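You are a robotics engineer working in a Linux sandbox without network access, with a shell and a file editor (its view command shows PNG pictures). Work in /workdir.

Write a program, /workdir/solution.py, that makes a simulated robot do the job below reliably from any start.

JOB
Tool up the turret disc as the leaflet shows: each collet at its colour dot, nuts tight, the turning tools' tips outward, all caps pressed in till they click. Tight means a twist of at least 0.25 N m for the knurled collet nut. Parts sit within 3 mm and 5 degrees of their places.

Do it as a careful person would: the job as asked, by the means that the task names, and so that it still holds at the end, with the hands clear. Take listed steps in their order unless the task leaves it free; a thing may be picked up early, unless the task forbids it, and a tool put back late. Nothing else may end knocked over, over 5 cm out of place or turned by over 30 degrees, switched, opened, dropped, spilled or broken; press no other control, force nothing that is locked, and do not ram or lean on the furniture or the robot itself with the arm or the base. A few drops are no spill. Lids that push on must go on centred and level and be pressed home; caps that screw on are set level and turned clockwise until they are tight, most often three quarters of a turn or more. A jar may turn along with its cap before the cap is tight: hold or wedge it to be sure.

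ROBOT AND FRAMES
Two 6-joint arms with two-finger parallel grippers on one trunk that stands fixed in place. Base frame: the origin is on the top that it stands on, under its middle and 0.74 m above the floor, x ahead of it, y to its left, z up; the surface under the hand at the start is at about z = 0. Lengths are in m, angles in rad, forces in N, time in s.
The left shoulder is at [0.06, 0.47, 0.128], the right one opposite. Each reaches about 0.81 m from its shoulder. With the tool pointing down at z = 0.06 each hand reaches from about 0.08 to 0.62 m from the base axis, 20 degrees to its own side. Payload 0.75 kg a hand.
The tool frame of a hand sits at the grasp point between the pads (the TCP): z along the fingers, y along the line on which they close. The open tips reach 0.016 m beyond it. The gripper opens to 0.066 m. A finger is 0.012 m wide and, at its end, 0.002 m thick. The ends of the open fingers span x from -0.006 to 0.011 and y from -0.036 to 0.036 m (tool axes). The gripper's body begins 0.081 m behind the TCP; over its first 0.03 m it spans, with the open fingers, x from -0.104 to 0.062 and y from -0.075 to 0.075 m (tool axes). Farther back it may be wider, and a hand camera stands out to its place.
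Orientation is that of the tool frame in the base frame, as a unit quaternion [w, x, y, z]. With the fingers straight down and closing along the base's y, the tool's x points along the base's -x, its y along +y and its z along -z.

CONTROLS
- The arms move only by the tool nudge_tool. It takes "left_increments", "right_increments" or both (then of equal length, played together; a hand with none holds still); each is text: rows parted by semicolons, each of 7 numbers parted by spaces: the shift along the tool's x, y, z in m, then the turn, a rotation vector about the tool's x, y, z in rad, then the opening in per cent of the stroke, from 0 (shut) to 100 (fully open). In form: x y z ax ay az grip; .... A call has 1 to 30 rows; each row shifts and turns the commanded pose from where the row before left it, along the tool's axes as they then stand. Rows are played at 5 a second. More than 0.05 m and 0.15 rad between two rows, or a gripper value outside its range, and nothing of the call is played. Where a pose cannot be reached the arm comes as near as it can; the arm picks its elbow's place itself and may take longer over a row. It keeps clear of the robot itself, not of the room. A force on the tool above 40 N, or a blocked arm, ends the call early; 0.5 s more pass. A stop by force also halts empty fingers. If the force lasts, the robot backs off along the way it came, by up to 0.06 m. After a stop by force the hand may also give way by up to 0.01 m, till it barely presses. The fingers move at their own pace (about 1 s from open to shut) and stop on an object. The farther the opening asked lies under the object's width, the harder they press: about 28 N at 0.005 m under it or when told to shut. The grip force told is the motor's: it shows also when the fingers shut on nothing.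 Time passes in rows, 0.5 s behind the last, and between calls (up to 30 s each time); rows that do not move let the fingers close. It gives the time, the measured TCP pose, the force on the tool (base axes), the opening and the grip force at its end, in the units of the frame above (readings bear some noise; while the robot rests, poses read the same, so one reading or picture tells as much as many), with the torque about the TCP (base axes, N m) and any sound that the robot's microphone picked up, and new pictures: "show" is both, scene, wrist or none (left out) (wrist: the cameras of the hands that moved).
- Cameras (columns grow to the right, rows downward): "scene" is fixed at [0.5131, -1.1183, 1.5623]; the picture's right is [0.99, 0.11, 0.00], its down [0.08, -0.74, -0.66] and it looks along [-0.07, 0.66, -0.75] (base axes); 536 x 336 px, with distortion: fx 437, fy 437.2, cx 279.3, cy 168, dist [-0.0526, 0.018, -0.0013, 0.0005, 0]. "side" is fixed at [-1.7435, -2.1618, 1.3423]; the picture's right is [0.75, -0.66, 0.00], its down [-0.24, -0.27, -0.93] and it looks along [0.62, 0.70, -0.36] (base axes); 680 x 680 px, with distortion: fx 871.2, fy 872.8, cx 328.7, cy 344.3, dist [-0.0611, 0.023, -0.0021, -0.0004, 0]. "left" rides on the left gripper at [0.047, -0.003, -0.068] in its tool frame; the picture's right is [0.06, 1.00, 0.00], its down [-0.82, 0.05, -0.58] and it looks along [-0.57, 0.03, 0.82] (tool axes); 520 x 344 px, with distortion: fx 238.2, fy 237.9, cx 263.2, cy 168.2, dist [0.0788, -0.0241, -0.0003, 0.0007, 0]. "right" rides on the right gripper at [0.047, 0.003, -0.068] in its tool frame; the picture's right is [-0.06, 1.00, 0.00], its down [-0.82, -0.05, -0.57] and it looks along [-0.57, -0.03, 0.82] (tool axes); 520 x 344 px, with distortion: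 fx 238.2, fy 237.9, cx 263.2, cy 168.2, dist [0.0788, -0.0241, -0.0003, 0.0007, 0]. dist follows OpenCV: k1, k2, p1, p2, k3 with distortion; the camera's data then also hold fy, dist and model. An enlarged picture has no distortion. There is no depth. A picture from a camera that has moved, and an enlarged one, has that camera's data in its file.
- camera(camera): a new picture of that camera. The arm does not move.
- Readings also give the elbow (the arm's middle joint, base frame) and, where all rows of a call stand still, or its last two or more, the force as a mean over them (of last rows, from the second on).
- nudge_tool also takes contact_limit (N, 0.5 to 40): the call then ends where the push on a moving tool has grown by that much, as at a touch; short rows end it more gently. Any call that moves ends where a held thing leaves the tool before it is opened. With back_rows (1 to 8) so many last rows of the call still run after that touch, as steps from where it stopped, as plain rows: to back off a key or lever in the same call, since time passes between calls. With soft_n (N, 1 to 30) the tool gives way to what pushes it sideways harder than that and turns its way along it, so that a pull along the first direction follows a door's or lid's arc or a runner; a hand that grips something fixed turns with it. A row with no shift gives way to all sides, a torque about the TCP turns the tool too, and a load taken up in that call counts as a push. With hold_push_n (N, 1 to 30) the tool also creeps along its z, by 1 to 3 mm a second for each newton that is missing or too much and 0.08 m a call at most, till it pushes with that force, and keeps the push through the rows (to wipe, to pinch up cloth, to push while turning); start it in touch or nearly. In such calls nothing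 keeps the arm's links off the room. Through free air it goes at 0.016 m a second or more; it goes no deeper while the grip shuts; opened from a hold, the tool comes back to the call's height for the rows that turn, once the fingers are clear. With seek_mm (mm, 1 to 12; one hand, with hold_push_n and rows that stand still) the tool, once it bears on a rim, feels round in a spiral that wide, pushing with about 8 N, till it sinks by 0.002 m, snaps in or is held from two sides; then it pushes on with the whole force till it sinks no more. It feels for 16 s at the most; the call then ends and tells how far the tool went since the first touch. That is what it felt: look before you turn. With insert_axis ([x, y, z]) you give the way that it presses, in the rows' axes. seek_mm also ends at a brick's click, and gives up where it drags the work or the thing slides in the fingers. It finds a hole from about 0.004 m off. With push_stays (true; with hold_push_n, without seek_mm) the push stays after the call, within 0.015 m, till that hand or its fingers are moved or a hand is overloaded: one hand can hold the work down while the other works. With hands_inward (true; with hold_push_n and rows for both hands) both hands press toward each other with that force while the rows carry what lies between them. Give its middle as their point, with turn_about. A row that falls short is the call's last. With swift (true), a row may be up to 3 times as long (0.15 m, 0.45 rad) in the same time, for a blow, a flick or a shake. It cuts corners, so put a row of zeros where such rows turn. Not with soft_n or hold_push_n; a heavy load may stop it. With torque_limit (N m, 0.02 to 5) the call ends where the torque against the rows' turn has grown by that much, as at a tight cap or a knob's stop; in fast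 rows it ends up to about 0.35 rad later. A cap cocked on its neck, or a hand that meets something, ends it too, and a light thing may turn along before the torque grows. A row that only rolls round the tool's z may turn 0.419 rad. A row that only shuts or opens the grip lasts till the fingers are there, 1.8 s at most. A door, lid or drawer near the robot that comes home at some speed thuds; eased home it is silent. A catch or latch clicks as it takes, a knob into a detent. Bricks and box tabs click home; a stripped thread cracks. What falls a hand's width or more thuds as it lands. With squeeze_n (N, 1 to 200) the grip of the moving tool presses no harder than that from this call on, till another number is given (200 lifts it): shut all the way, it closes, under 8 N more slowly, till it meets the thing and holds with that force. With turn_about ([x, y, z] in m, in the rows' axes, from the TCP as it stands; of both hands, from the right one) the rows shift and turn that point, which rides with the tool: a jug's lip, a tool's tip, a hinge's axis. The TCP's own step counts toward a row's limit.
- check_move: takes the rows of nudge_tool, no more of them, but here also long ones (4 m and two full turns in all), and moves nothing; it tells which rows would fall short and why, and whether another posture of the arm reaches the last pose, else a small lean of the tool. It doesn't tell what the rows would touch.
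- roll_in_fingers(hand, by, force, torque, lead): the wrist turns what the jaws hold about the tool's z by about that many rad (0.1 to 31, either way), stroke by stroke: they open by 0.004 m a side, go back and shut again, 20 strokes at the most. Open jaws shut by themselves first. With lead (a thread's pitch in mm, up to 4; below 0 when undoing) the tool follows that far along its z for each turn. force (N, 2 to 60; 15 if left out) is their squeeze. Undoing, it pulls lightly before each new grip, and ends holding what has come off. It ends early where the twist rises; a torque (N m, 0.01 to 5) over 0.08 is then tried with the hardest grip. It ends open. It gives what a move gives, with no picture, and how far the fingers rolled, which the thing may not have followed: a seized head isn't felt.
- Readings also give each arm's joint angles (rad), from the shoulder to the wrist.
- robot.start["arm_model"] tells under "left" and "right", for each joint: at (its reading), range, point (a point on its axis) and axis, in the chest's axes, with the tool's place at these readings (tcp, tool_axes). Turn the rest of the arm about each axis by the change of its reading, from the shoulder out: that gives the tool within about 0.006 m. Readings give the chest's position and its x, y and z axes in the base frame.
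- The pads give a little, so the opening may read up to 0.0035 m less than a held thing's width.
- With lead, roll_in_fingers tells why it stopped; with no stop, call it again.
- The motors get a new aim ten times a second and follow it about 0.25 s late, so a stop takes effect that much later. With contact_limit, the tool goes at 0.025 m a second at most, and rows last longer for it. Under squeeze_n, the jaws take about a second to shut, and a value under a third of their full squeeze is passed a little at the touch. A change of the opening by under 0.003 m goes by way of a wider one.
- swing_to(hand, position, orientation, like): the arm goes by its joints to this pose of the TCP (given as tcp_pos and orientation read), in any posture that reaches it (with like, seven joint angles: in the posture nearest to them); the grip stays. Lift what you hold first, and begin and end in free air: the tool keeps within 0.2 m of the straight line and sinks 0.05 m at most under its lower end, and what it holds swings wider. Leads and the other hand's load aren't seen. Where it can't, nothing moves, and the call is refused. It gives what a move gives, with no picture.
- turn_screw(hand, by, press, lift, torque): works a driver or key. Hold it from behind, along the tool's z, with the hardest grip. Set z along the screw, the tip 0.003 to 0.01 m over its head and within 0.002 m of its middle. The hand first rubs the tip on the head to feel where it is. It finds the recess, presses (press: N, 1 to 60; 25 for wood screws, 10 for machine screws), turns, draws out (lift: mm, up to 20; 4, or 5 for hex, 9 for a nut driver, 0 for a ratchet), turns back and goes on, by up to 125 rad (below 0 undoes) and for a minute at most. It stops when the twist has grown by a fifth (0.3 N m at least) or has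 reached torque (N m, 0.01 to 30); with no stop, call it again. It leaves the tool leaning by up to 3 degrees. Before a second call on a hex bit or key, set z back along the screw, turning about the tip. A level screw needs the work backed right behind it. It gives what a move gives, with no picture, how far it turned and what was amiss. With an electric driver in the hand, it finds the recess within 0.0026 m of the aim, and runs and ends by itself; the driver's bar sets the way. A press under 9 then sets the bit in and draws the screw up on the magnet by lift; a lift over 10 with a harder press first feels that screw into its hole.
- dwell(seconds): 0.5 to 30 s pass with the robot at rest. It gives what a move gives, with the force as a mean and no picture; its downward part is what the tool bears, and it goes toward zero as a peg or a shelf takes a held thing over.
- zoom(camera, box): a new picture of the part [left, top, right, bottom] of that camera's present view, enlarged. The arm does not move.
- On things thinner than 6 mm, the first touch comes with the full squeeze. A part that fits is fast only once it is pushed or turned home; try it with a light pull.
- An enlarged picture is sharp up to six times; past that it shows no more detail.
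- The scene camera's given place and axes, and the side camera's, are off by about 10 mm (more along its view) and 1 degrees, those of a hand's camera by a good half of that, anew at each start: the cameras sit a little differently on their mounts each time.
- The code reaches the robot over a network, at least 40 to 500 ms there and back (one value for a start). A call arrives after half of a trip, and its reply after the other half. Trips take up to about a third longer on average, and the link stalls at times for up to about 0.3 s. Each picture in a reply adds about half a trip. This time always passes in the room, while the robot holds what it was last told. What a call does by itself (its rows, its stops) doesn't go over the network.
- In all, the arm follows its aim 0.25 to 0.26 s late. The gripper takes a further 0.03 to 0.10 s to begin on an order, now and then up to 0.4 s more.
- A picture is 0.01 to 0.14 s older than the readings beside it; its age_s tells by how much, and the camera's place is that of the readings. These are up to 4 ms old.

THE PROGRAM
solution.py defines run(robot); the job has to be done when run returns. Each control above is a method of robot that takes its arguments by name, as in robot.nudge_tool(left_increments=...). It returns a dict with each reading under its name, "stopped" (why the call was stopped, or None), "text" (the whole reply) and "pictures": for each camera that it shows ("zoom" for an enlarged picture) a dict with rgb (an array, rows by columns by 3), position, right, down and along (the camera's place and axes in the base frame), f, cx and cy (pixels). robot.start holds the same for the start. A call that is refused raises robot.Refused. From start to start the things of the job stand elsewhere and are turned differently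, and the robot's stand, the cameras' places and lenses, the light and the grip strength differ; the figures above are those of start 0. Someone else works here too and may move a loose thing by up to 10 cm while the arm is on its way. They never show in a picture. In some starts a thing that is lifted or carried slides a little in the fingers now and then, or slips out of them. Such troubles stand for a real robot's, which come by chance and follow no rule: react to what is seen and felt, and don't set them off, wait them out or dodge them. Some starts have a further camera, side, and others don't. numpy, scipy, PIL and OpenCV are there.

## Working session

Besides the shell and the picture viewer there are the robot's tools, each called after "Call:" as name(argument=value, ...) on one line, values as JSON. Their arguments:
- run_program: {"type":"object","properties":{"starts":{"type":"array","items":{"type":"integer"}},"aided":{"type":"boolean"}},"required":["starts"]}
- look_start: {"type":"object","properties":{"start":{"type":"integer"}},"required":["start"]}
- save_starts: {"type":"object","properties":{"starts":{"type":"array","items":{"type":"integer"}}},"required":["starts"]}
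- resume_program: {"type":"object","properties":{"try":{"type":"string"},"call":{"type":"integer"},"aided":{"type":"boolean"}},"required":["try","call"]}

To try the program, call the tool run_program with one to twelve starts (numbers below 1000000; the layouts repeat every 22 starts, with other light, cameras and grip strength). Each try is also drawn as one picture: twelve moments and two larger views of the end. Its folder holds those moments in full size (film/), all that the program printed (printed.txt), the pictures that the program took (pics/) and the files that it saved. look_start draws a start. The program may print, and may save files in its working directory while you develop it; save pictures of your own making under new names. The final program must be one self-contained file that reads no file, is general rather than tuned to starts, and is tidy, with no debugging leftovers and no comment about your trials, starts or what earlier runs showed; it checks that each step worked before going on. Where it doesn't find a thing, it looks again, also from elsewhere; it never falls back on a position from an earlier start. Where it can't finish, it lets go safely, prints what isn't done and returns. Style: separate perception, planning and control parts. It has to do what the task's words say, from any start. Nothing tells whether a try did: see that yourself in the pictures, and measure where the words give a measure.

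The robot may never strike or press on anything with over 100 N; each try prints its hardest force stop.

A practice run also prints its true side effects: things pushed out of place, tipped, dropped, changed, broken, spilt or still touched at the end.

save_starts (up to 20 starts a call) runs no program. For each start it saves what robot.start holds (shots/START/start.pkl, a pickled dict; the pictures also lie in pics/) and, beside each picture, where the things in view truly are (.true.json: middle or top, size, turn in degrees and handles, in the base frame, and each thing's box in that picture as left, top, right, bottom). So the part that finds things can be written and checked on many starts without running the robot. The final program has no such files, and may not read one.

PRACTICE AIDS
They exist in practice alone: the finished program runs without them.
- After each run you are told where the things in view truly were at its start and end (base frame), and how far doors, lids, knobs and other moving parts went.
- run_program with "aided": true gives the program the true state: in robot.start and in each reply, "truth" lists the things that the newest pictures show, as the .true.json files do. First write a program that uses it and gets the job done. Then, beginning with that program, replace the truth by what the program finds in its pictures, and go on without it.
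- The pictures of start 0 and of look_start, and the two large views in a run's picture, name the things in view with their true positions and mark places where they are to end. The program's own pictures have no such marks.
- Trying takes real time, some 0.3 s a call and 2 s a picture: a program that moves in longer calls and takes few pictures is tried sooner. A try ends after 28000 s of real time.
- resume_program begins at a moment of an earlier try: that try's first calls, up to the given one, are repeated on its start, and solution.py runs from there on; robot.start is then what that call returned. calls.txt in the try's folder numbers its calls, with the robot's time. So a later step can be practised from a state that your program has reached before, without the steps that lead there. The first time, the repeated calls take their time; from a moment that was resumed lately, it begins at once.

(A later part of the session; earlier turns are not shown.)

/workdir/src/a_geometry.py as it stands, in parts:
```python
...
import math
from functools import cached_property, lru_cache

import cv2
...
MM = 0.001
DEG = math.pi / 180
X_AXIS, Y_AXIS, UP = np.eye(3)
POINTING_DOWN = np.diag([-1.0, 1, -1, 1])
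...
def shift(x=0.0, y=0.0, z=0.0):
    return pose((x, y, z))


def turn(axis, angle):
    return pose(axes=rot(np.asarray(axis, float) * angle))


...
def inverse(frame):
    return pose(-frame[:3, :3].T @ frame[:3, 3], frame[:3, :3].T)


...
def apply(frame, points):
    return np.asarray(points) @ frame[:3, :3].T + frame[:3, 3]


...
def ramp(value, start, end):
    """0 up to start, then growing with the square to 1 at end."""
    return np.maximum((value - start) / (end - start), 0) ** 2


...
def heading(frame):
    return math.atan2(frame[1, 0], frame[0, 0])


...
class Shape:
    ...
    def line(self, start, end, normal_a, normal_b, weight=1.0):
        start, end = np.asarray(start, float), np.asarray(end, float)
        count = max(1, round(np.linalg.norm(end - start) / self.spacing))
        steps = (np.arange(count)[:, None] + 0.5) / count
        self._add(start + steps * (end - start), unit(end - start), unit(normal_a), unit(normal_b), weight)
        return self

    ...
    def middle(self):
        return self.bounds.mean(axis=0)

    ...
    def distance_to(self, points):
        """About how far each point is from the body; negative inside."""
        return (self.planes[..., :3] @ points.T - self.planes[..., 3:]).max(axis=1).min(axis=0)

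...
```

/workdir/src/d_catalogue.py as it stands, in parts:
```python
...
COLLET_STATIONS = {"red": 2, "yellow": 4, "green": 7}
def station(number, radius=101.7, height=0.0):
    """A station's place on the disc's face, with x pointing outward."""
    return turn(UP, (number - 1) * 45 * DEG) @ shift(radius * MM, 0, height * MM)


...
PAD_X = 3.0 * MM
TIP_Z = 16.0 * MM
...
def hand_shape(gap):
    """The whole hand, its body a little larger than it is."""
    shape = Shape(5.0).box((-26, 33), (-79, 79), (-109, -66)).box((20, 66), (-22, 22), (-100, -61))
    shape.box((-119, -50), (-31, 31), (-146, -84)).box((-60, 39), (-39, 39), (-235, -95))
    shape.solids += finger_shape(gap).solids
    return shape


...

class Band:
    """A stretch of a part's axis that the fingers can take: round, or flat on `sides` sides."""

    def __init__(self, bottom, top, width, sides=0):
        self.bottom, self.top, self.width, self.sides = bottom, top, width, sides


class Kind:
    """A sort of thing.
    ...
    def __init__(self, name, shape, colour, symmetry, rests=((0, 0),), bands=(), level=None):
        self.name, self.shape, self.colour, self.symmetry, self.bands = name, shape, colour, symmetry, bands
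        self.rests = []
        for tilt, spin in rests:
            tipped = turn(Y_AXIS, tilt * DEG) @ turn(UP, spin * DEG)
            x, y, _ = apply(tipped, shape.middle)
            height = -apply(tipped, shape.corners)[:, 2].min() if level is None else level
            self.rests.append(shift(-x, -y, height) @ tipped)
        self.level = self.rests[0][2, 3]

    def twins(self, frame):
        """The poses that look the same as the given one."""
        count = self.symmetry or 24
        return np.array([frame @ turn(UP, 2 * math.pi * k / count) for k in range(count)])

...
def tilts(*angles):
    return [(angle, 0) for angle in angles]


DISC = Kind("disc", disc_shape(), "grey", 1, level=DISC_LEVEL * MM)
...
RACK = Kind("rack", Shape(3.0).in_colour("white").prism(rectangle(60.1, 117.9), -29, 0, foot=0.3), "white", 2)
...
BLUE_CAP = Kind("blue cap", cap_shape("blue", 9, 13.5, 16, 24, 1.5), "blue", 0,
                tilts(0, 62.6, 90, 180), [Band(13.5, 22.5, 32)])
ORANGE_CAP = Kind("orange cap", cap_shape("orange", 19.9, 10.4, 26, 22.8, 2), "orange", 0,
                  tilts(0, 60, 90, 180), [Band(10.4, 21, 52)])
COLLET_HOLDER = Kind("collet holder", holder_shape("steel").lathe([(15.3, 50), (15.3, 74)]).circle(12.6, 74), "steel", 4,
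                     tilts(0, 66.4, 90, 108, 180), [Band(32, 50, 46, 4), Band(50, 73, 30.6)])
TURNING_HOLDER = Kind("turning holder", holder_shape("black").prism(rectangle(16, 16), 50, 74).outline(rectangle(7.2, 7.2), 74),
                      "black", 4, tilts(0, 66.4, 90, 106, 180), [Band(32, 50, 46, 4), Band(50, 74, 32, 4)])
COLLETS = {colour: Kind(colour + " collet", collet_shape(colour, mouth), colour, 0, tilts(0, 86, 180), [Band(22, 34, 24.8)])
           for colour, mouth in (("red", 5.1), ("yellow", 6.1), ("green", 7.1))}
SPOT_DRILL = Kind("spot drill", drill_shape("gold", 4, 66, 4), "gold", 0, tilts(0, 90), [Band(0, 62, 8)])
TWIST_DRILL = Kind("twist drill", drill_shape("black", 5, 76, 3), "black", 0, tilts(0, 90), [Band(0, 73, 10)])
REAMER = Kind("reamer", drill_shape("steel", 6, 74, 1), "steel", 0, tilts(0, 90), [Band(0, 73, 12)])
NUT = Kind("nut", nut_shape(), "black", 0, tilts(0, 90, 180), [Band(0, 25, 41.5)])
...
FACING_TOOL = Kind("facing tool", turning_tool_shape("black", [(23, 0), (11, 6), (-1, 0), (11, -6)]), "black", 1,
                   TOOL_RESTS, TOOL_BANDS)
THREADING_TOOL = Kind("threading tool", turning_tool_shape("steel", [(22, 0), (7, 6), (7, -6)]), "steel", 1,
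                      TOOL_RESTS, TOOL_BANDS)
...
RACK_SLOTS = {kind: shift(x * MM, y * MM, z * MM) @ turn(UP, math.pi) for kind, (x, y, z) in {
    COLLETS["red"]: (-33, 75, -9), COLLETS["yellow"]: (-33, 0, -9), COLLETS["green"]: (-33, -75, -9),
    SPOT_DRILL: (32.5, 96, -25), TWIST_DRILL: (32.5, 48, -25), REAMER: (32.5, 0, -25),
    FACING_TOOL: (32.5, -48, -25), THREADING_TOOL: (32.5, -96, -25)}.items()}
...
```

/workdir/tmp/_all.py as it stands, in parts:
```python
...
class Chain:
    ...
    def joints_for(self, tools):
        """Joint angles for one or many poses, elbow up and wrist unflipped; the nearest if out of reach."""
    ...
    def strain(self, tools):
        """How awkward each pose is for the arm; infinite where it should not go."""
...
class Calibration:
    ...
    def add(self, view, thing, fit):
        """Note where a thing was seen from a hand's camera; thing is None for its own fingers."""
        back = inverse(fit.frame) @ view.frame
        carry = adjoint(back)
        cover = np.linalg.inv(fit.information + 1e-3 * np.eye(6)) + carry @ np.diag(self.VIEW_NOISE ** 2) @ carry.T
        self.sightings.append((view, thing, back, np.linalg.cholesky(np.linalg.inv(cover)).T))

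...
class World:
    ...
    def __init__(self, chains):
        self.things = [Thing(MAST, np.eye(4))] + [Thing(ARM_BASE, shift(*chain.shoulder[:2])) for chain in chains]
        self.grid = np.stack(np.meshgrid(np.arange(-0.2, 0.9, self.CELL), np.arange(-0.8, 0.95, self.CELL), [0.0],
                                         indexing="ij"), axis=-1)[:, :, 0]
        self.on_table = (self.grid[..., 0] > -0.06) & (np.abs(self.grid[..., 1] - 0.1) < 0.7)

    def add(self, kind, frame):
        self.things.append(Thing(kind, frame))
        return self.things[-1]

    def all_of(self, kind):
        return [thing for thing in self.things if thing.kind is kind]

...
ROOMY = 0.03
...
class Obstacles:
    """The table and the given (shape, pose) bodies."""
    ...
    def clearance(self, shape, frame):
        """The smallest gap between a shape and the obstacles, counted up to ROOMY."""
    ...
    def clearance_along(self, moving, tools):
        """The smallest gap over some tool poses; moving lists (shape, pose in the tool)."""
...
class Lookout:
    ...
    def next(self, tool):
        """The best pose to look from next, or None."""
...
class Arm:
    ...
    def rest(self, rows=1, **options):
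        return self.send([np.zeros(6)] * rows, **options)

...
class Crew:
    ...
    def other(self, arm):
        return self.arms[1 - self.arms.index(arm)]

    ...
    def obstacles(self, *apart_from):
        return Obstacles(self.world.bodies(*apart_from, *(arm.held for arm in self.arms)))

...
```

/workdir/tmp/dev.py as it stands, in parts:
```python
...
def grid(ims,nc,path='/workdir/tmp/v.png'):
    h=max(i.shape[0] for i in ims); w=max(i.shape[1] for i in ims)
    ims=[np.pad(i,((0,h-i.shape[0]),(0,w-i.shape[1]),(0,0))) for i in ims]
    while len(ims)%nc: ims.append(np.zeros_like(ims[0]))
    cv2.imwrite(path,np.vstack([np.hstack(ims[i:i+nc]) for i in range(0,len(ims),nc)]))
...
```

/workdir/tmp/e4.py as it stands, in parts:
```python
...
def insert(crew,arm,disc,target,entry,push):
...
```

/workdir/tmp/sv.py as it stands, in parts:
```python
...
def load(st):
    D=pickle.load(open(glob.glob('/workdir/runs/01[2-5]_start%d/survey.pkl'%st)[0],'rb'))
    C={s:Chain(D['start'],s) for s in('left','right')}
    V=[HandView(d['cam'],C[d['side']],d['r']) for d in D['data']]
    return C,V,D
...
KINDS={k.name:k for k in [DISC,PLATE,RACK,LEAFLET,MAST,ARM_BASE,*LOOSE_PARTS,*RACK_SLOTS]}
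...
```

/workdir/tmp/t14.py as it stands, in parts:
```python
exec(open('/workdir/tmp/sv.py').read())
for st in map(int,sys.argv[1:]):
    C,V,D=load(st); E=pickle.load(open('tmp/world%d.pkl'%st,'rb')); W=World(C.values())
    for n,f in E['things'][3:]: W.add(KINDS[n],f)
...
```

```bash
cd /workdir; cp -r src tmp/src_ctx3; cat > src/l_grasps.py <<'E'
# =============================================================================
# Planning: grasps
# =============================================================================

BACK_OFF = 0.07


class Grasp(NamedTuple):
    """A way to hold a part: the tool's pose in the part's frame, and the width that the fingers meet."""
    frame: np.ndarray
    width: float
    cost: float = 0.0
    family: tuple = ()   # the same for grasps that come from the same direction


class Hold(NamedTuple):
    """An arm's grasp on a part that is at a certain pose, and the opening with which it comes and goes."""
    cost: float
    chain: Chain = None
    grasp: Grasp = None
    frame: np.ndarray = None
    opening: float = 0.0

    @property
    def tool(self):
        return self.frame @ self.grasp.frame


NO_HOLD = Hold(np.inf)


def cheapest(choices):
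    return min(choices, key=lambda choice: choice[0])


def pitched(height, azimuth, pitch, bite):
    """The tool, pitched from a part's axis, with its fingertips `bite` beyond a point on that axis."""
    return (shift(z=height) @ turn(UP, azimuth) @ turn(Y_AXIS, pitch) @ POINTING_DOWN
            @ shift(-PAD_X, 0, bite - TIP_Z))


@lru_cache(maxsize=None)
def grasps_of(kind):
    grasps = []
    pitches = np.union1d(np.arange(-170, 181, 10), (-25, -15, -5, 5, 15, 25))
    for band in kind.bands:
        azimuths = range(0, 360 // (kind.symmetry or 360), 360 // (band.sides or 24))
        heights = np.linspace(band.bottom + 3, band.top - 1, min(10, int((band.top - band.bottom) / 2.5) + 1))
        for height, bite, pitch in itertools.product(heights, (2.5, 6, 10), pitches):
            sine, cosine = abs(math.sin(pitch * DEG)) + 1e-6, math.cos(pitch * DEG)
            ahead, behind = min(bite / (abs(cosine) + 1e-6), 5.5 / sine), min(16, 6.5 / sine)
            below, above = (ahead, behind) if cosine > 0 else (behind, ahead)
            low, high = max(band.bottom, height - below), min(band.top, height + above)
            if high - low < 5:
                continue
            overhang = abs((low + high) / 2 - kind.shape.middle[2] / MM) * sine
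            cost = (band.cost + 2.5 * ramp(high - low, 13, 5) + 0.2 * (pitch < 0) + 0.01 * overhang
                    + sine * ramp(bite, 9, 2.5) * (0.3 if band.sides else 1.2))
            grasps += [Grasp(pitched(height * MM, azimuth * DEG, pitch * DEG, bite * MM), band.width, cost,
                             (band, azimuth, pitch)) for azimuth in azimuths]
    return grasps


def lowest_point(tools):
    """How low the hand reaches at each of these poses."""
    corners = hand_shape(40).corners
    corners = corners[ConvexHull(corners).vertices]
    return (tools[..., 2, :3] @ corners.T).min(axis=-1) + tools[..., 2, 3]


def way_in(tool):
    return [tool @ shift(z=-back) for back in (0, 0.012, 0.028, 0.048, BACK_OFF)]


def hand_at(opening):
    return [(hand_shape(round(opening)), np.eye(4))]


class Options:
    """How well one arm can use each grasp on a part at each of some places.

    places[p] lists the poses, all alike to look at, that the part may have at place p. rise is how far
    it travels straight up from there or down to there; lean is the cost of a tool at 45 degrees.
    """

    def __init__(self, chain, obstacles, kind, grasps, places, rise, lean):
        self.chain, self.obstacles, self.grasps, self.rise = chain, obstacles, grasps, rise
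        self.places = np.array(places)
        self.alone = Obstacles([(kind.shape, np.eye(4))], table=False)
        self.own = np.array([grasp.cost for grasp in grasps])
        self.rough = np.array([self.awkwardness(self.places @ frames[:, None, None], lean) for frames in [
            np.array([grasp.frame for grasp in grasps])]])[0]
        self.bound = self.rough.min(axis=2)
        self.known = {}

    def awkwardness(self, tools, lean):
        costs = np.full(tools.shape[:-2], np.inf)
        downward = (tools[..., 2, 2] < 0.2) & (tools[..., 2, 3] > -TIP_Z)
        downward[downward] = lowest_point(tools[downward]) > MM
        tools = tools[downward]
        ends = [tools, shift(z=self.rise) @ tools, tools @ shift(z=-BACK_OFF * 0.7)]
        joints = [self.chain.joints_for(end) for end in ends]
        swings = np.max([np.abs(q - joints[0]).max(axis=-1) for q in joints], axis=0)
        costs[downward] = (np.max([self.chain.strain(end) for end in ends], axis=0) + ramp(swings, 0.45, 0.9)
                           + lean * (np.arccos(np.clip(-tools[:, 2, 2], -1, 1)) / (45 * DEG)) ** 2
                           + np.where(swings > 0.9, np.inf, 0))
        return costs

    def best(self, i, place=0):
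        """The best hold with grasp i at a place; its cost leaves out the grasp's own."""
        if (i, place) not in self.known:
            grasp, hold = self.grasps[i], NO_HOLD
            sound = self.alone.clearance(hand_shape(round(grasp.width) + 3), grasp.frame) > 0.9 * MM
            for k in np.argsort(self.rough[i, place]) if sound else ():
                if self.rough[i, place, k] >= hold.cost - 0.1:
                    break
                frame = self.places[place, k]
                crowding, opening = self.crowding(frame @ grasp.frame, grasp.width)
                hold = cheapest([hold, Hold(self.rough[i, place, k] + crowding, self.chain, grasp, frame, opening)])
            self.known[i, place] = hold
        return self.known[i, place]

    def crowding(self, tool, width):
        """The cost of the hand's nearness to other things, and the opening that makes it least."""
        least = self.obstacles.clearance_along(hand_at(width), [tool])
        if least < 1.2 * MM:
            return np.inf, 0
        rising = line(tool, shift(z=self.rise) @ tool, 0.02)[1:]
        least = min(least, self.obstacles.clearance_along(hand_at(width), rising) + 2 * MM)
        costs = []
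        for narrowness, more in enumerate((16, 8)):
            opening = min(66, round(width) + more)
            room = min(least, self.obstacles.clearance_along(hand_at(opening), way_in(tool)))
            costs.append((1.5 * ramp(room, 7 * MM, MM) + 0.6 * narrowness if room > 1.2 * MM else np.inf, opening))
            if room >= least:
                break
        return min(costs)


class InHand:
    """The one option for a part that an arm already holds."""

    def __init__(self, chain, grasp):
        self.chain, self.grasps = chain, [grasp._replace(cost=0.0)]
        self.own, self.bound = np.zeros(1), np.zeros((1, 1))

    def best(self, i, place=0):
        return Hold(0.0, self.chain, self.grasps[0])


def best_grasp(stages, place=0, patience=250):
    """The cost of the grasp that serves all the stages best, and its hold at each of them."""
    own = stages[0].own
    bounds = own + sum(stage.bound[:, place] for stage in stages)
    best = (np.inf, [NO_HOLD] * len(stages))
    for count, i in enumerate(np.argsort(bounds)):
        if bounds[i] >= best[0] - 0.015 * count or (count > patience and best[0] < np.inf):
            break
        cost, holds = own[i], []
        for stage in stages:
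            if cost < best[0]:
                holds.append(stage.best(i, place))
                cost += holds[-1].cost
        best = cheapest([best, (cost, holds)])
    return best


def best_place(sides, costs, patience=25):
    """The cost of the place that suits all the sides best, each with a grasp of its own, and their holds."""
    bounds = costs + sum((side.own[:, None] + side.bound).min(axis=0) for side in sides)
    best = (np.inf, [NO_HOLD] * len(sides))
    for count, place in enumerate(np.argsort(bounds)[:patience]):
        if bounds[place] >= best[0] - 0.15 * count:
            break
        results = [best_grasp([side], place) for side in sides]
        best = cheapest([best, (costs[place] + sum(cost for cost, _ in results), [holds[0] for _, holds in results])])
    return best


def shortlist(stage, allowed, count=10):
    """Good grasps from different directions that work at a stage, with its cost added to theirs."""
    bounds = np.where(allowed, stage.own + stage.bound[:, 0], np.inf)
    tries, chosen = Counter(), {}
    for i in np.argsort(bounds):
        grasp = stage.grasps[i]
        if bounds[i] == np.inf or len(chosen) == count or sum(tries.values()) > 150:
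            break
        if grasp.family not in chosen and tries[grasp.family] < 8:
            tries[grasp.family] += 1
            if stage.best(i).cost < np.inf:
                chosen[grasp.family] = grasp._replace(cost=grasp.cost + stage.best(i).cost)
    return list(chosen.values())
E
python - <<'P'
import re
s=open('src/l_grasps.py').read()
s=s.replace('''        self.rough = np.array([self.awkwardness(self.places @ frames[:, None, None], lean) for frames in [
            np.array([grasp.frame for grasp in grasps])]])[0]
''','''        self.rough = self.awkwardness(self.places @ np.array([grasp.frame for grasp in grasps])[:, None, None], lean)
''')
open('src/l_grasps.py','w').write(s)
s=open('src/a_geometry.py').read()
s=s.replace('''from functools import cached_property, lru_cache
''','''from collections import Counter
from functools import cached_property, lru_cache
from typing import NamedTuple
''')
open('src/a_geometry.py','w').write(s)
s=open('src/d_catalogue.py').read()
s=s.replace('''    """A stretch of a part's axis that the fingers can take: round, or flat on `sides` sides."""

    def __init__(self, bottom, top, width, sides=0):
        self.bottom, self.top, self.width, self.sides = bottom, top, width, sides
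''','''''')
s=s.replace('''class Band:
''','''class Band(NamedTuple):
    """A stretch of a part's axis that the fingers can take: round, or flat on `sides` sides."""
    bottom: float
    top: float
    width: float
    sides: int = 0
    cost: float = 0.0
''')
s=s.replace("[Band(13.5, 22.5, 32)]","[Band(13.5, 22.5, 32), Band(0, 13.5, 18, cost=1)]")
s=s.replace("[Band(10.4, 21, 52)]","[Band(10.4, 21, 52), Band(0, 10.4, 39.8, cost=1)]")
s=s.replace("[Band(32, 50, 46, 4), Band(50, 73, 30.6)]","[FLANGE, Band(50, 73, 30.6, cost=1.5), SHANK]")
s=s.replace("[Band(32, 50, 46, 4), Band(50, 74, 32, 4)]","[FLANGE, Band(50, 74, 32, 4), SHANK]")
s=s.replace("COLLET_HOLDER = Kind(","FLANGE, SHANK = Band(32, 50, 46, 4), Band(0, 32, 18, cost=3)\nCOLLET_HOLDER = Kind(")
s=s.replace("[Band(22, 34, 24.8)])","\n                        [Band(22, 34, 24.8), Band(0, 20, 22.5, cost=2)])").replace("tilts(0, 86, 180), \n","tilts(0, 86, 180),\n")
s=s.rstrip('\n')+'''


class Step(NamedTuple):
    """One part's fitting: its station (0: the middle), its foot's height there, and how far it is let in."""
    kind: Kind
    number: int
    height: float
    entry: float
    push: float
    seat: Kind = DISC

    @property
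    def place(self):
        return station(self.number, height=self.height) if self.number else shift(z=self.height * MM)

    def __str__(self):
        return f"the {self.kind.name} " + (f"at station {self.number}" if self.number else "in the middle")


DRILLS = {"green": REAMER, "yellow": TWIST_DRILL, "red": SPOT_DRILL}
STEPS = ([Step(ORANGE_CAP, 0, -1.9, 10.4, 25)]
         + [Step(BLUE_CAP, number, -13.5, 13.5, 25) for number in (3, 6, 8)]
         + [Step(COLLET_HOLDER, number, -32, 32, 12) for number in (4, 2, 7)]
         + [Step(TURNING_HOLDER, number, -32, 32, 12) for number in (5, 1)]
         + [Step(COLLETS[colour], COLLET_STATIONS[colour], 18.2, 24, 10, COLLET_HOLDER) for colour in COLLETS]
         + [Step(DRILLS[colour], COLLET_STATIONS[colour], 23, 30, 6, COLLETS[colour]) for colour in COLLETS]
         + [Step(NUT, number, 31.5, 66, 6, COLLET_HOLDER) for number in (7, 4, 2)]
         + [Step(FACING_TOOL, 1, 18, 24, 8, TURNING_HOLDER), Step(THREADING_TOOL, 5, 18, 24, 8, TURNING_HOLDER)])
'''
open('src/d_catalogue.py','w').write(s)
P
cat > src/n_routes.py <<'E'
# =============================================================================
# Planning: how a part gets to its place
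# =============================================================================

class Route(NamedTuple):
    """The next leg of a part's way: to its "seat", to the "table", or through the "air" to the taker."""
    cost: float
    way: str = ""
    start: Hold = NO_HOLD
    end: Hold = NO_HOLD
    taker: Hold = NO_HOLD


NO_ROUTE = Route(np.inf)


@lru_cache(maxsize=None)
def meeting_places():
    """Poses, above everything on the disc, at which a part may change hands."""
    turns = [turn(UP, yaw * DEG) @ turn(Y_AXIS, tilt * DEG) @ turn(UP, spin * DEG)
             for yaw in range(0, 360, 30) for tilt in range(0, 181, 30) for spin in range(0, 360, 30)]
    return np.array([shift(x, y, 0.22) @ turned for x in (0.24, 0.34) for y in (-0.06, 0.06) for turned in turns])


def free_spots(world, bodies, chains, count=14):
    """Roomy places on the table that the arms reach easily, and what each costs."""
    inside = cv2.erode(world.on_table.astype(np.uint8), np.ones((25, 25)))[::4, ::4] > 0
    spots = world.grid[::4, ::4][inside]
    room = np.min([shape.distance_to(apply(inverse(frame), spots + UP * height))
                   for shape, frame in bodies for height in (0.01, 0.04)], axis=0)
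    costs = 2 * ramp(room, 0.11, 0.045) * (room < 0.11)
    for chain in chains:
        costs += ramp(np.abs(np.linalg.norm((spots - chain.shoulder)[:, :2], axis=1) - 0.4), 0.05, 0.25)
    chosen = []
    for i in np.argsort(costs):
        if len(chosen) < count and room[i] > 0.045 and all(np.linalg.norm(spots[i] - spots[k]) > 0.055 for k in chosen):
            chosen.append(i)
    return spots[chosen], costs[chosen]


class Router:
    """Finds the best way for one part to its seat: in one grasp if that is easy, else by a change of grasp."""

    EASY = 5.0
    CHANGE = 3.0

    def __init__(self, world, chains, step, thing, target):
        self.world, self.chains, self.step, self.thing, self.target = world, chains, step, thing, target
        self.kind = step.kind
        self.bodies = world.bodies(thing)
        self.obstacles = Obstacles(self.bodies)

    def options(self, chain, grasps, frames, rise, lean):
        return Options(chain, self.obstacles, self.kind, grasps, [self.kind.twins(frame) for frame in frames], rise, lean)

    def at_seat(self, chain, grasps):
        return self.options(chain, grasps, [self.target], self.step.entry * MM + 0.015, 1.2)

    @cached_property
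    def seats(self):
        return {chain: self.at_seat(chain, grasps_of(self.kind)) for chain in self.chains}

    @cached_property
    def picks(self):
        return [self.options(chain, grasps_of(self.kind), [self.thing.frame], 0.04, 0.4) for chain in self.chains]

    def direct(self, sources):
        routes = []
        for source in sources:
            seat = self.at_seat(source.chain, source.grasps) if isinstance(source, InHand) else self.seats[source.chain]
            cost, holds = best_grasp([source, seat])
            routes.append(Route(cost, "seat", *holds))
        return cheapest(routes)

    def indirect(self, sources, best):
        """The best route with a change of grasp, or the given one if that is no worse."""
        upright, *other_rests = self.kind.rests
        searches = [lambda source: self.by_air(source)]
        if self.kind.stands:
            searches.insert(0, lambda source: self.by_table(source, upright))
        searches += [lambda source, rest=rest: self.by_table(source, rest) for rest in other_rests]
        for count, search in enumerate(searches):
            if best.cost > self.EASY + 4 * count:
                best = cheapest([best] + [search(source) for source in sources])
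        return best

    def on_table(self, stage, rest, frames):
        """The options to put down, or take up, the part in a resting pose with a grasp that suits the stage."""
        tools = self.kind.twins(rest) @ np.array([grasp.frame for grasp in stage.grasps])[:, None]
        grasps = shortlist(stage, (lowest_point(tools) > 1.2 * MM).any(axis=1))
        return grasps and self.options(stage.chain, grasps, frames, 0.03, 0.4)

    def by_table(self, source, rest, onward=True):
        """Put the part down; with onward, so that an arm can take it from there straight to its seat."""
        routes = [NO_ROUTE]
        rolls = abs(rest[2, 2]) < 0.9 and not self.kind.symmetry
        for seat in self.seats.values() if onward else [source]:
            if np.isinf(seat.bound).all() or np.isinf(source.bound).all():
                continue
            spots, costs = free_spots(self.world, self.bodies, {source.chain, seat.chain})
            headings = self.kind.headings(rest, 30 * DEG)
            frames = [shift(*spot) @ turn(UP, angle) @ rest for spot in spots for angle in headings]
            sides = [self.on_table(stage, rest, frames) for stage in ((source, seat) if onward else (source,))]
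            if frames and all(sides):
                cost, (end, *_) = best_place(sides, np.repeat(costs, len(headings)))
                if cost < np.inf:
                    routes.append(Route(cost + self.CHANGE + 3 * rolls, "table", self.start_for(source, end), end))
        return cheapest(routes)

    @staticmethod
    def start_for(source, hold):
        return source.best(next(i for i, grasp in enumerate(source.grasps) if grasp.frame is hold.grasp.frame))

    def by_air(self, source):
        """Hand the part to the other arm, in a grasp with which that one can seat it."""
        seat = next(options for chain, options in self.seats.items() if chain is not source.chain)
        gives, takes = (np.flatnonzero(np.isfinite(stage.bound[:, 0])) for stage in (source, seat))
        if not len(gives) or not len(takes):
            return NO_ROUTE
        spins = Kind.twins(self.kind, np.eye(4), 4)
        give_tools = np.array([source.grasps[i].frame for i in gives])
        take_tools = spins[:, None] @ np.array([seat.grasps[i].frame for i in takes])
        give_costs, take_costs = ((stage.own + stage.bound[:, 0])[some] for stage, some in ((source, gives), (seat, takes)))
        pairs = self.nearness(give_tools, take_tools)
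        for _ in range(400):
            spin, a, b = np.unravel_index((pairs + give_costs[:, None] + take_costs).argmin(), pairs.shape)
            if np.isinf(pairs[spin, a, b] + give_costs[a] + take_costs[b]):
                break
            start, end = source.best(gives[a]), seat.best(takes[b])
            exact = source.own[gives[a]] + start.cost, seat.own[takes[b]] + end.cost
            if exact != (give_costs[a], take_costs[b]):
                give_costs[a], take_costs[b] = exact
                continue
            route = self.meeting(start, end._replace(grasp=end.grasp._replace(frame=take_tools[spin, b])))
            if route.cost < np.inf:
                return route._replace(cost=route.cost + sum(exact) + pairs[spin, a, b] + self.CHANGE + 1)
            alike = [[stage.grasps[i].family == hold.grasp.family for i in some]
                     for stage, some, hold in ((source, gives, start), (seat, takes, end))]
            pairs[spin][np.ix_(*alike)] += 0.4
            pairs[spin, a, b] = np.inf
        return NO_ROUTE

    @staticmethod
    def nearness(gives, takes):
        """A rough cost for how near two hands on one part come to each other."""
        pads = [(tools @ (PAD_X, 0, TIP_Z - 5 * MM, 1))[..., 2].astype(np.float32) for tools in (gives, takes)]
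        apart = np.abs(pads[0][:, None] - pads[1][:, None])
        facing, crossed = (gives[:, :3, axis].astype(np.float32) @ takes[..., :3, axis].swapaxes(1, 2).astype(np.float32)
                           for axis in (2, 1))
        costs = 2 * ramp(facing, -0.5, 0.1) + 2 * ramp(apart, 0.028, 0.012) * (apart < 0.028) * (0.3 + 0.7 * crossed ** 2)
        return np.where((facing > 0.2) | ((apart < 0.013) & (np.abs(crossed) > 0.5)), np.inf, costs)

    def meeting(self, giver, taker):
        """The route by which one hold's hand passes the part to the other's, if they leave each other room."""
        room = ROOMY
        for mover, stayer in ((giver, taker), (taker, giver)):
            still = Obstacles([(hand_shape(round(stayer.grasp.width)), stayer.grasp.frame)], table=False)
            room = min(room, still.clearance_along(hand_at(mover.grasp.width + 12), way_in(mover.grasp.frame)))
        if room < 4 * MM:
            return NO_ROUTE
        frames = meeting_places() @ shift(*-self.kind.shape.middle)
        sides = [Options(hold.chain, self.obstacles, self.kind, [hold.grasp._replace(cost=0.0)], frames[:, None], 0.0, 0.1)
                 for hold in (giver, taker)]
        wrists = [(frames @ hold.grasp.frame @ (0, 0, -hold.chain.hand, 1))[:, 1] for hold in (giver, taker)]
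        apart = (wrists[0] - wrists[1]) * np.sign(giver.chain.shoulder[1])
        cost, holds = best_place(sides, np.where(apart > 0.2, ramp(apart, 0.3, 0.2) * (apart < 0.3), np.inf))
        if cost == np.inf:
            return NO_ROUTE
        end, taking = (hold._replace(opening=min(66, hold.grasp.width + 12)) for hold in holds)
        return Route(cost + ramp(room, 10 * MM, 4 * MM) * (room < 10 * MM), "air", giver, end, taking)

    def aside(self, sources):
        """Put the part down in a roomier place, upright if that can be done."""
        routes = [self.by_table(source, rest, onward=False) for rest in self.kind.rests[not self.kind.stands:] for source in sources]
        return cheapest(routes)
E
python - <<'P'
s=open('/workdir/src/d_catalogue.py').read()
s=s.replace('''    def twins(self, frame):
        """The poses that look the same as the given one."""
        count = self.symmetry or 24
''','''    def twins(self, frame, round_count=24):
        """The poses that look the same as the given one."""
        count = self.symmetry or round_count
''')
s=s.replace('''        self.level = self.rests[0][2, 3]
''','''        self.level = self.rests[0][2, 3]
        self.stands = np.ptp(shape.corners[shape.corners[:, 2] < MM, 0]) > 15 * MM
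''')
open('/workdir/src/d_catalogue.py','w').write(s)
s=open('/workdir/src/n_routes.py').read()
s=s.replace("Kind.twins(self.kind, np.eye(4), 4)","self.kind.twins(np.eye(4), 4)")
s=s.replace("ramp(room, 0.11, 0.045) * (room < 0.11)","ramp(room, 0.11, 0.045)").replace(" * (apart < 0.028)","").replace(" * (apart < 0.3)","").replace(" * (room < 10 * MM)","")
open('/workdir/src/n_routes.py','w').write(s)
P
cat > tmp/t15.py <<'E'
exec(open('/workdir/tmp/sv.py').read())
def desc(h):
    if h.chain is None: return '-'
    G=h.grasp.frame; return '%s p%d az%s h%.0f w%d c%.1f o%d'%(h.chain.side[0],h.grasp.family[2],h.grasp.family[1],apply(G,(PAD_X,0,TIP_Z))[2]*1000,h.grasp.width,h.cost,h.opening)
first=int(os.environ.get('FROM',0))
for st in map(int,sys.argv[1:]):
    C,V,D=load(st); E=pickle.load(open('tmp/world%d.pkl'%st,'rb')); W=World(C.values()); del V
    for n,f in E['things'][3:]: W.add(KINDS[n],f)
    W.on_table=E.get('on_table',W.on_table)
    disc=W.all_of(DISC)[0].frame; rack=W.all_of(RACK)[0].frame
    if rack[1,0]>0.7 or abs(rack[1,0])<0.7 and rack[0,0]<0: rack=rack@turn(UP,np.pi)
    for k,s in RACK_SLOTS.items(): W.add(k,rack@s)
    print(st,disc[:2,3],'rack',rack[:2,3],round(heading(rack)/DEG)); T0=time.time()
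    for n,step in enumerate(STEPS):
        c=[t for t in W.all_of(step.kind) if not t.fitted]
        if not c: continue
        th=c[0]
        if n>=first:
            t0=time.time()
            R=[Router(W,list(C.values()),step,t,disc@step.place) for t in c]
            rs=[r.direct(r.picks) for r in R]; k=int(np.argmin([r.cost for r in rs])); route=rs[k]; d=route.cost; t1=time.time()
            if d==np.inf: k=int(np.argmin([np.linalg.norm(t.middle-disc[:3,3]) for t in c]))
            route=R[k].indirect(R[k].picks,route); th=c[k]
            if route.cost>float(os.environ.get('MIN',0)): print('  %-32s d%.1f %s %.1f'%(str(step)[4:].replace('at station ',''),d,route.way,route.cost),desc(route.start),'|',desc(route.end),'|',desc(route.taker),'' if route.way!='table' else (route.end.frame[:2,3],round(route.end.frame[2,2],1)),'%.1f+%.1fs'%(t1-t0,time.time()-t1))
        th.frame=disc@step.place; th.fitted=True
    print('  time %.0f'%(time.time()-T0))
E
python tmp/t15.py 110 2>&1 | tail -30
```

```text
110 [0.376 0.1  ] rack [ 0.427 -0.194] 0
  orange cap in the middle         d1.8 seat 1.8 l p0 az0 h12 w52 c0.0 o66 | l p0 az0 h12 w52 c1.1 o66 | -  1.5+0.0s
  blue cap 3                       d3.2 seat 3.2 l p-10 az0 h16 w32 c0.0 o48 | l p-10 az0 h16 w32 c1.6 o48 | -  2.6+0.0s
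  blue cap 6                       d2.5 seat 2.5 l p0 az0 h16 w32 c0.0 o48 | l p0 az0 h16 w32 c1.1 o48 | -  1.7+0.0s
  blue cap 8                       d5.1 seat 5.1 l p10 az0 h16 w32 c2.3 o48 | l p10 az0 h16 w32 c1.4 o48 | -  0.7+0.4s
  collet holder 4                  d0.7 seat 0.7 l p-20 az0 h40 w46 c0.1 o62 | l p-20 az0 h40 w46 c0.3 o62 | -  1.7+0.0s
  collet holder 2                  d0.2 seat 0.2 l p0 az0 h37 w46 c0.0 o62 | l p0 az0 h37 w46 c0.2 o62 | -  0.9+0.0s
  collet holder 7                  d2.2 seat 2.2 l p40 az0 h40 w46 c1.0 o62 | l p40 az0 h40 w46 c1.2 o62 | -  0.4+0.0s
  turning holder 5                 d0.8 seat 0.8 l p-15 az0 h37 w46 c0.0 o62 | l p-15 az0 h37 w46 c0.5 o62 | -  0.8+0.0s
  turning holder 1                 d0.3 seat 0.3 l p0 az0 h37 w46 c0.1 o62 | l p0 az0 h37 w46 c0.2 o62 | -  0.3+0.0s
  red collet 2                     d2.8 seat 2.8 r p-15 az0 h27 w24 c0.0 o41 | r p-15 az0 h27 w24 c1.1 o41 | -  1.8+0.0s
  yellow collet 4                  d3.8 seat 3.8 r p-30 az0 h28 w24 c0.2 o41 | r p-30 az0 h28 w24 c2.1 o41 | -  1.1+0.0s
  green collet 7                   d7.5 seat 7.5 r p-60 az0 h30 w24 c1.1 o41 | r p-60 az0 h30 w24 c4.6 o41 | -  0.4+0.8s
  spot drill 2                     d0.6 seat 0.6 r p-15 az0 h38 w8 c0.0 o24 | r p-15 az0 h38 w8 c0.3 o24 | -  0.3+0.0s
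  twist drill 4                    d1.7 seat 1.7 r p-40 az0 h41 w10 c0.4 o26 | r p-40 az0 h41 w10 c1.0 o26 | -  0.3+0.0s
  reamer 7                         d5.3 seat 5.3 r p-60 az0 h46 w12 c1.2 o28 | r p-60 az0 h46 w12 c3.6 o28 | -  0.2+4.0s
  nut 7                            d0.1 seat 0.1 l p0 az0 h9 w41 c0.0 o58 | l p0 az0 h9 w41 c0.1 o58 | -  1.7+0.0s
  nut 4                            d1.0 seat 1.0 l p-30 az0 h13 w41 c0.2 o58 | l p-30 az0 h13 w41 c0.6 o58 | -  0.5+0.0s
  nut 2                            d0.7 seat 0.7 r p-20 az0 h12 w41 c0.2 o58 | r p-20 az0 h12 w41 c0.3 o58 | -  0.3+0.0s
  facing tool 1                    d6.5 seat 6.5 r p50 az0 h30 w11 c2.1 o28 | r p50 az0 h30 w11 c4.4 o28 | -  0.2+4.2s
  threading tool 5                 dinf table 11.4 r p-70 az270 h36 w11 c1.5 o28 | r p-70 az270 h36 w11 c1.1 o28 | - (array([ 0.129, -0.114]), np.float64(0.0)) 0.2+2.7s
  time 30
```

```bash
cd /workdir; (MIN=5 python tmp/t15.py 110 111 112 113 114 115 116 117 118 119 120 > tmp/o1.txt 2>&1 &  MIN=5 python tmp/t15.py 121 122 123 124 125 126 127 128 129 130 131 > tmp/o2.txt 2>&1; wait); sed -e 's/np.float64//; s/array//; s/  */ /g' tmp/o1.txt tmp/o2.txt | cut -c1-175 | grep -v "seat [5]\." | head -120
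```

```text
110 [0.376 0.1 ] rack [ 0.427 -0.194] 0
 green collet 7 d7.5 seat 7.5 r p-60 az0 h30 w24 c1.1 o41 | r p-60 az0 h30 w24 c4.6 o41 | - 0.7+0.9s
 facing tool 1 d6.5 seat 6.5 r p50 az0 h30 w11 c2.1 o28 | r p50 az0 h30 w11 c4.4 o28 | - 0.3+4.9s
 threading tool 5 dinf table 11.4 r p-70 az270 h36 w11 c1.5 o28 | r p-70 az270 h36 w11 c1.1 o28 | - (([ 0.129, -0.114]), (0.0)) 0.2+2.9s
 time 37
111 [0.268 0.049] rack [ 0.364 -0.228] 18
 threading tool 5 dinf table 12.0 r p-70 az270 h36 w11 c1.4 o28 | r p-70 az270 h36 w11 c1.1 o28 | - (([ 0.164, -0.186]), (0.0)) 0.1+3.0s
 time 30
112 [0.365 0.155] rack [ 0.464 -0.175] 17
 green collet 7 dinf table 16.2 r p40 az0 h17 w24 c0.5 o41 | r p40 az0 h17 w24 c1.8 o41 | - (([0.045, 0.109]), (0.1)) 0.4+5.8s
 reamer 7 d8.1 seat 8.1 l p-70 az0 h62 w12 c4.1 o28 | l p-70 az0 h62 w12 c3.3 o28 | - 0.3+4.1s
 facing tool 1 dinf table 13.6 r p-60 az180 h42 w11 c3.6 o28 | r p-60 az180 h42 w11 c1.6 o28 | - (([0.11 , 0.078]), (0.0)) 0.0+4.4s
 threading tool 5 dinf table 11.1 r p-70 az270 h36 w11 c1.3 o28 | r p-70 az270 h36 w11 c1.1 o28 | - (([ 0.194, -0.011]), (0.0)) 0.0+2.5s
 time 34
113 [0.374 0.055] rack [ 0.405 -0.204] 5
 threading tool 5 dinf table 11.5 r p-60 az270 h36 w11 c1.1 o28 | r p-60 az270 h36 w11 c1.7 o28 | - (([0.116, 0.086]), (0.0)) 0.0+2.5s
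 time 30
114 [0.318 0.103] rack [ 0.381 -0.16 ] -8
 green collet 7 d6.4 seat 6.4 r p-50 az0 h29 w24 c0.8 o41 | r p-50 az0 h29 w24 c4.1 o41 | - 0.8+0.9s
 threading tool 5 dinf table 11.8 r p-60 az270 h36 w11 c1.3 o28 | r p-60 az270 h36 w11 c1.4 o28 | - (([ 0.204, -0.126]), (0.0)) 0.0+3.1s
 time 23
115 [0.371 0.047] rack [ 0.433 -0.287] 21
 threading tool 5 dinf table 11.5 r p-60 az270 h36 w11 c1.1 o28 | r p-60 az270 h36 w11 c1.7 o28 | - (([0.116, 0.086]), (0.0)) 0.0+1.4s
 time 25
116 [0.372 0.002] rack [ 0.474 -0.313] -17
 collet holder 7 dinf air 7.6 l p170 az0 h59 w46 c0.1 o62 | l p170 az0 h59 w46 c0.3 o58 | r p-40 az0 h40 w46 c0.8 o58 0.5+14.3s
 threading tool 5 dinf air 10.2 r p50 az0 h56 w11 c1.2 o28 | r p50 az0 h56 w11 c0.2 o23 | l p-50 az0 h33 w11 c0.2 o23 0.1+1.7s
 time 36
117 [0.369 0.15 ] rack [ 0.436 -0.176] -13
 green collet 7 dinf table 16.6 r p40 az0 h17 w24 c0.4 o41 | r p40 az0 h17 w24 c1.7 o41 | - (([0.045, 0.149]), (0.1)) 0.3+4.4s
 reamer 7 d7.7 seat 7.7 l p-70 az0 h62 w12 c3.7 o28 | l p-70 az0 h62 w12 c3.2 o28 | - 0.3+4.7s
 facing tool 1 dinf air 8.9 r p60 az0 h56 w11 c1.3 o28 | r p60 az0 h56 w11 c0.4 o23 | l p40 az180 h16 w11 c0.3 o23 0.1+0.8s
 threading tool 5 dinf table 11.4 r p-60 az270 h36 w11 c1.3 o28 | r p-60 az270 h36 w11 c1.5 o28 | - (([ 0.194, -0.011]), (0.0)) 0.0+3.5s
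 time 36
118 [0.375 0.15 ] rack [ 0.405 -0.158] 33
 blue cap 6 dinf seat inf - | - | - 0.3+0.8s
 green collet 7 dinf table 16.9 r p40 az0 h17 w24 c0.5 o41 | r p40 az0 h17 w24 c1.8 o41 | - (([-0.015, 0.169]), (0.1)) 0.4+5.9s
 facing tool 1 dinf table 10.0 r p15 az180 h55 w11 c2.0 o28 | r p15 az180 h55 w11 c2.6 o28 | - (([ 0.029, -0.158]), (0.2)) 0.1+4.0s
 threading tool 5 dinf table 11.1 r p-60 az270 h36 w11 c1.0 o28 | r p-60 az270 h36 w11 c1.5 o28 | - (([ 0.194, -0.011]), (0.0)) 0.0+2.9s
 time 30
119 [0.365 0.149] rack [ 0.414 -0.165] 12
 green collet 7 dinf table 16.6 r p40 az0 h17 w24 c0.5 o41 | r p40 az0 h17 w24 c1.8 o41 | - (([0.045, 0.109]), (0.1)) 0.3+5.4s
 facing tool 1 dinf table 12.6 r p-60 az180 h42 w11 c2.6 o28 | r p-60 az180 h42 w11 c1.6 o28 | - (([0.11 , 0.078]), (0.0)) 0.1+5.1s
 threading tool 5 dinf table 11.2 r p-70 az270 h36 w11 c1.4 o28 | r p-70 az270 h36 w11 c1.1 o28 | - (([ 0.194, -0.011]), (0.0)) 0.0+3.9s
 time 40
120 [0.365 0.151] rack [ 0.46 -0.087] -33
 threading tool 5 dinf air 10.1 r p60 az0 h56 w11 c1.0 o28 | r p60 az0 h56 w11 c0.3 o23 | l p-50 az0 h35 w11 c0.2 o23 0.0+3.7s
 time 35
121 [0.319 0.096] rack [ 0.423 -0.228] -16
 green collet 7 d6.0 seat 6.0 r p-50 az0 h29 w24 c0.8 o41 | r p-50 az0 h29 w24 c3.7 o41 | - 0.7+1.2s
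 threading tool 5 dinf table 11.8 r p-60 az270 h36 w11 c1.3 o28 | r p-60 az270 h36 w11 c1.4 o28 | - (([ 0.204, -0.126]), (0.0)) 0.2+3.6s
 time 42
122 [0.374 0.149] rack [ 0.459 -0.158] 6
 green collet 7 dinf table 16.3 r p40 az0 h17 w24 c0.5 o41 | r p40 az0 h17 w24 c1.8 o41 | - (([0.045, 0.109]), (0.1)) 0.3+5.8s
 reamer 7 d6.0 seat 6.0 l p-60 az0 h46 w12 c3.0 o28 | l p-60 az0 h46 w12 c2.4 o28 | - 0.3+4.5s
 facing tool 1 dinf table 12.2 r p-60 az180 h42 w11 c2.3 o28 | r p-60 az180 h42 w11 c1.6 o28 | - (([0.11 , 0.078]), (0.0)) 0.1+5.2s
 threading tool 5 dinf table 11.2 r p-60 az270 h36 w11 c1.1 o28 | r p-60 az270 h36 w11 c1.5 o28 | - (([ 0.194, -0.011]), (0.0)) 0.0+3.3s
 time 41
123 [0.319 0.054] rack [ 0.438 -0.193] 10
 threading tool 5 dinf table 11.7 r p-70 az270 h36 w11 c1.4 o28 | r p-70 az270 h36 w11 c1.1 o28 | - (([ 0.069, -0.174]), (0.0)) 0.1+2.5s
 time 27
124 [0.373 0.1 ] rack [ 0.446 -0.229] 12
 collet holder 7 dinf air 10.5 l p180 az0 h45 w46 c0.0 o62 | l p180 az0 h45 w46 c0.2 o58 | r p-60 az45 h65 w30 c0.4 o42 0.6+4.2s
 green collet 7 d7.5 seat 7.5 r p-60 az0 h30 w24 c1.1 o41 | r p-60 az0 h30 w24 c4.6 o41 | - 0.5+0.8s
 facing tool 1 d8.4 seat 8.4 r p50 az0 h30 w11 c3.9 o28 | r p50 az0 h30 w11 c4.5 o28 | - 0.1+4.0s
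 threading tool 5 dinf table 11.3 r p-70 az270 h36 w11 c1.4 o28 | r p-70 az270 h36 w11 c1.1 o28 | - (([ 0.129, -0.114]), (0.0)) 0.0+2.4s
 time 40
125 [0.371 0.053] rack [ 0.443 -0.279] -12
 threading tool 5 dinf table 11.6 r p-60 az270 h36 w11 c1.2 o28 | r p-60 az270 h36 w11 c1.7 o28 | - (([0.116, 0.086]), (0.0)) 0.0+2.2s
 time 28
126 [ 0.374 -0.008] rack [ 0.505 -0.263] -9
 threading tool 5 dinf table 11.6 r p-60 az270 h36 w11 c1.1 o28 | r p-60 az270 h36 w11 c1.4 o28 | - (([ 0.089, -0.154]), (0.0)) 0.1+1.7s
 time 25
127 [0.369 0.147] rack [ 0.477 -0.13 ] 24
 collet holder 7 d9.3 table 8.9 l p-90 az0 h66 w30 c0.0 o47 | l p-90 az0 h66 w30 c2.9 o47 | - (([0.2 , 0.72]), (1.0)) 0.5+0.3s
 green collet 7 dinf table 16.3 r p50 az0 h21 w24 c0.5 o41 | r p50 az0 h21 w24 c1.7 o41 | - (([0.045, 0.109]), (0.1)) 0.3+5.8s
 facing tool 1 dinf table 14.4 r p-60 az180 h42 w11 c4.4 o28 | r p-60 az180 h42 w11 c1.6 o28 | - (([0.11 , 0.078]), (0.0)) 0.1+2.8s
 threading tool 5 dinf air 11.4 r p-40 az180 h55 w11 c1.7 o28 | r p-40 az180 h55 w11 c0.2 o23 | l p-60 az0 h32 w11 c0.1 o23 0.0+1.5s
 time 33
128 [0.369 0.102] rack [ 0.523 -0.169] 0
 green collet 7 d7.4 seat 7.4 r p-60 az0 h30 w24 c1.0 o41 | r p-60 az0 h30 w24 c4.6 o41 | - 0.5+0.8s
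 facing tool 1 d6.3 seat 6.3 r p60 az0 h54 w11 c2.0 o28 | r p60 az0 h54 w11 c4.1 o28 | - 0.1+3.7s
 threading tool 5 dinf air 10.4 r p50 az0 h56 w11 c1.5 o28 | r p50 az0 h56 w11 c0.2 o23 | l p-50 az0 h33 w11 c0.2 o23 0.1+2.4s
 time 28
129 [0.265 0.102] rack [ 0.355 -0.175] -8
 facing tool 1 dinf table 7.3 r p30 az180 h35 w11 c0.2 o28 | r p30 az180 h35 w11 c0.9 o28 | - (([ 0.049, -0.158]), (0.2)) 0.1+5.9s
 threading tool 5 dinf table 12.0 r p-60 az270 h36 w11 c1.3 o28 | r p-60 az270 h36 w11 c1.4 o28 | - (([ 0.184, -0.166]), (0.0)) 0.0+4.1s
 time 43
130 [0.274 0.101] rack [ 0.346 -0.174] 14
 facing tool 1 dinf table 14.7 r p-60 az180 h42 w11 c2.5 o28 | r p-60 az180 h42 w11 c1.9 o28 | - (([-0.017, 0.21 ]), (0.0)) 0.1+6.2s
 threading tool 5 dinf table 11.8 r p-70 az270 h36 w11 c1.5 o28 | r p-70 az270 h36 w11 c1.1 o28 | - (([ 0.069, -0.174]), (0.0)) 0.1+4.7s
 time 40
131 [0.368 0.052] rack [ 0.434 -0.223] -32
 collet holder 7 dinf air 8.5 l p180 az0 h45 w46 c0.0 o62 | l p180 az0 h45 w46 c0.2 o58 | r p-50 az45 h61 w30 c0.5 o42 0.3+9.7s
 time 38
```

```bash
cd /workdir; cat > tmp/t16.py <<'E'
exec(open('/workdir/tmp/t15.py').read().split('first=int')[0])
def setup(st,upto):
    C,V,D=load(st); E=pickle.load(open('tmp/world%d.pkl'%st,'rb')); W=World(C.values()); del V
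    for n,f in E['things'][3:]: W.add(KINDS[n],f)
    W.on_table=E.get('on_table',W.on_table)
    disc=W.all_of(DISC)[0].frame; rack=W.all_of(RACK)[0].frame
    if rack[1,0]>0.7 or abs(rack[1,0])<0.7 and rack[0,0]<0: rack=rack@turn(UP,np.pi)
    for k,s in RACK_SLOTS.items(): W.add(k,rack@s)
    for step in STEPS[:upto]:
        th=[t for t in W.all_of(step.kind) if not t.fitted][0]; th.frame=disc@step.place; th.fitted=True
    step=STEPS[upto]; th=[t for t in W.all_of(step.kind) if not t.fitted][0]
    return Router(W,list(C.values()),step,th,disc@step.place)
E
cat > tmp/x.py <<'E'
exec(open('/workdir/tmp/t16.py').read())
R=setup(112,11); print(R.step,R.kind.stands)
for s in R.picks+list(R.seats.values()):
    print(s.chain.side,np.isfinite(s.bound).sum(),[(g.family[2],round(g.cost,1)) for g in shortlist(s,True)])
print(R.by_table(R.picks[1],R.kind.rests[0])[:2])
print(free_spots(R.world,R.bodies,R.chains))
R=setup(112,19); print(R.step,R.kind.stands)
for s in R.picks+list(R.seats.values()):
    print(s.chain.side,np.isfinite(s.bound).sum(),[(g.family[1:],round(apply(g.frame,(PAD_X,0,TIP_Z))[2]*1000),round(g.cost,1)) for g in shortlist(s,True,20)])
E
python tmp/x.py | sed 's/np.int64//g; s/np.float64//g'
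```

```text
Traceback (most recent call last):
  File "/workdir/tmp/x.py", line 2, in <module>
    R=setup(112,11); print(R.step,R.kind.stands)
  File "<string>", line 10, in setup
IndexError: list index out of range
```

```bash
cd /workdir; sed -i 's/        th=\[t for t in W.all_of(step.kind) if not t.fitted\]\[0\]; th.frame=disc@step.place; th.fitted=True/        th=([t for t in W.all_of(step.kind) if not t.fitted] or [W.add(step.kind,np.eye(4))])[0]; th.frame=disc@step.place; th.fitted=True/' tmp/t16.py; python tmp/x.py | sed 's/np.int64//g; s/np.float64//g'
```

```text
the green collet at station 7 True
left 0 []
right 730 [((0), (0.0)), ((5), (0.1)), ((10), (0.1)), ((15), (0.1)), ((20), (0.3)), ((25), (0.4)), ((-5), (0.3)), ((-10), (0.4)), ((30), (0.4)), ((-15), (0.5))]
left 971 []
right 3 []
(inf, '')
(array([[ 0.  ,  0.12,  0.  ],
       [ 0.06,  0.1 ,  0.  ],
       [ 0.04,  0.16,  0.  ],
       [ 0.1 ,  0.06,  0.  ],
       [ 0.  , -0.1 ,  0.  ],
       [ 0.1 ,  0.14,  0.  ],
       [ 0.  ,  0.2 ,  0.  ],
       [ 0.08,  0.2 ,  0.  ],
       [ 0.  , -0.16,  0.  ],
       [ 0.14,  0.18,  0.  ],
       [ 0.04,  0.24,  0.  ],
       [ 0.  , -0.22,  0.  ],
       [ 0.12,  0.24,  0.  ],
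       [ 0.18,  0.22,  0.  ]]), array([1.406, 1.783, 1.878, 2.146, 2.199, 2.247, 2.258, 2.537, 2.664, 2.872, 2.933, 3.299, 3.355, 3.596]))
the threading tool at station 5 False
left 0 []
right 1321 [((180, (0)), 27, (1.1)), ((180, (-5)), 27, (1.5)), ((180, (-10)), 34, (0.2)), ((180, (-15)), 34, (0.3)), ((180, (-20)), 34, (0.3))]
left 1669 [((0, (-5)), 27, (1.1)), ((0, (-10)), 27, (1.3)), ((0, (-15)), 27, (1.4)), ((180, (5)), 27, (1.3)), ((180, (10)), 27, (1.4)), ((0, (-20)), 27, (1.7)), ((180, (15)), 27, (1.6)), ((180, (20)), 27, (1.8)), ((0, (-25)), 28, (1.8)), ((180, (25)), 28, (1.8))]
right 54 []
```

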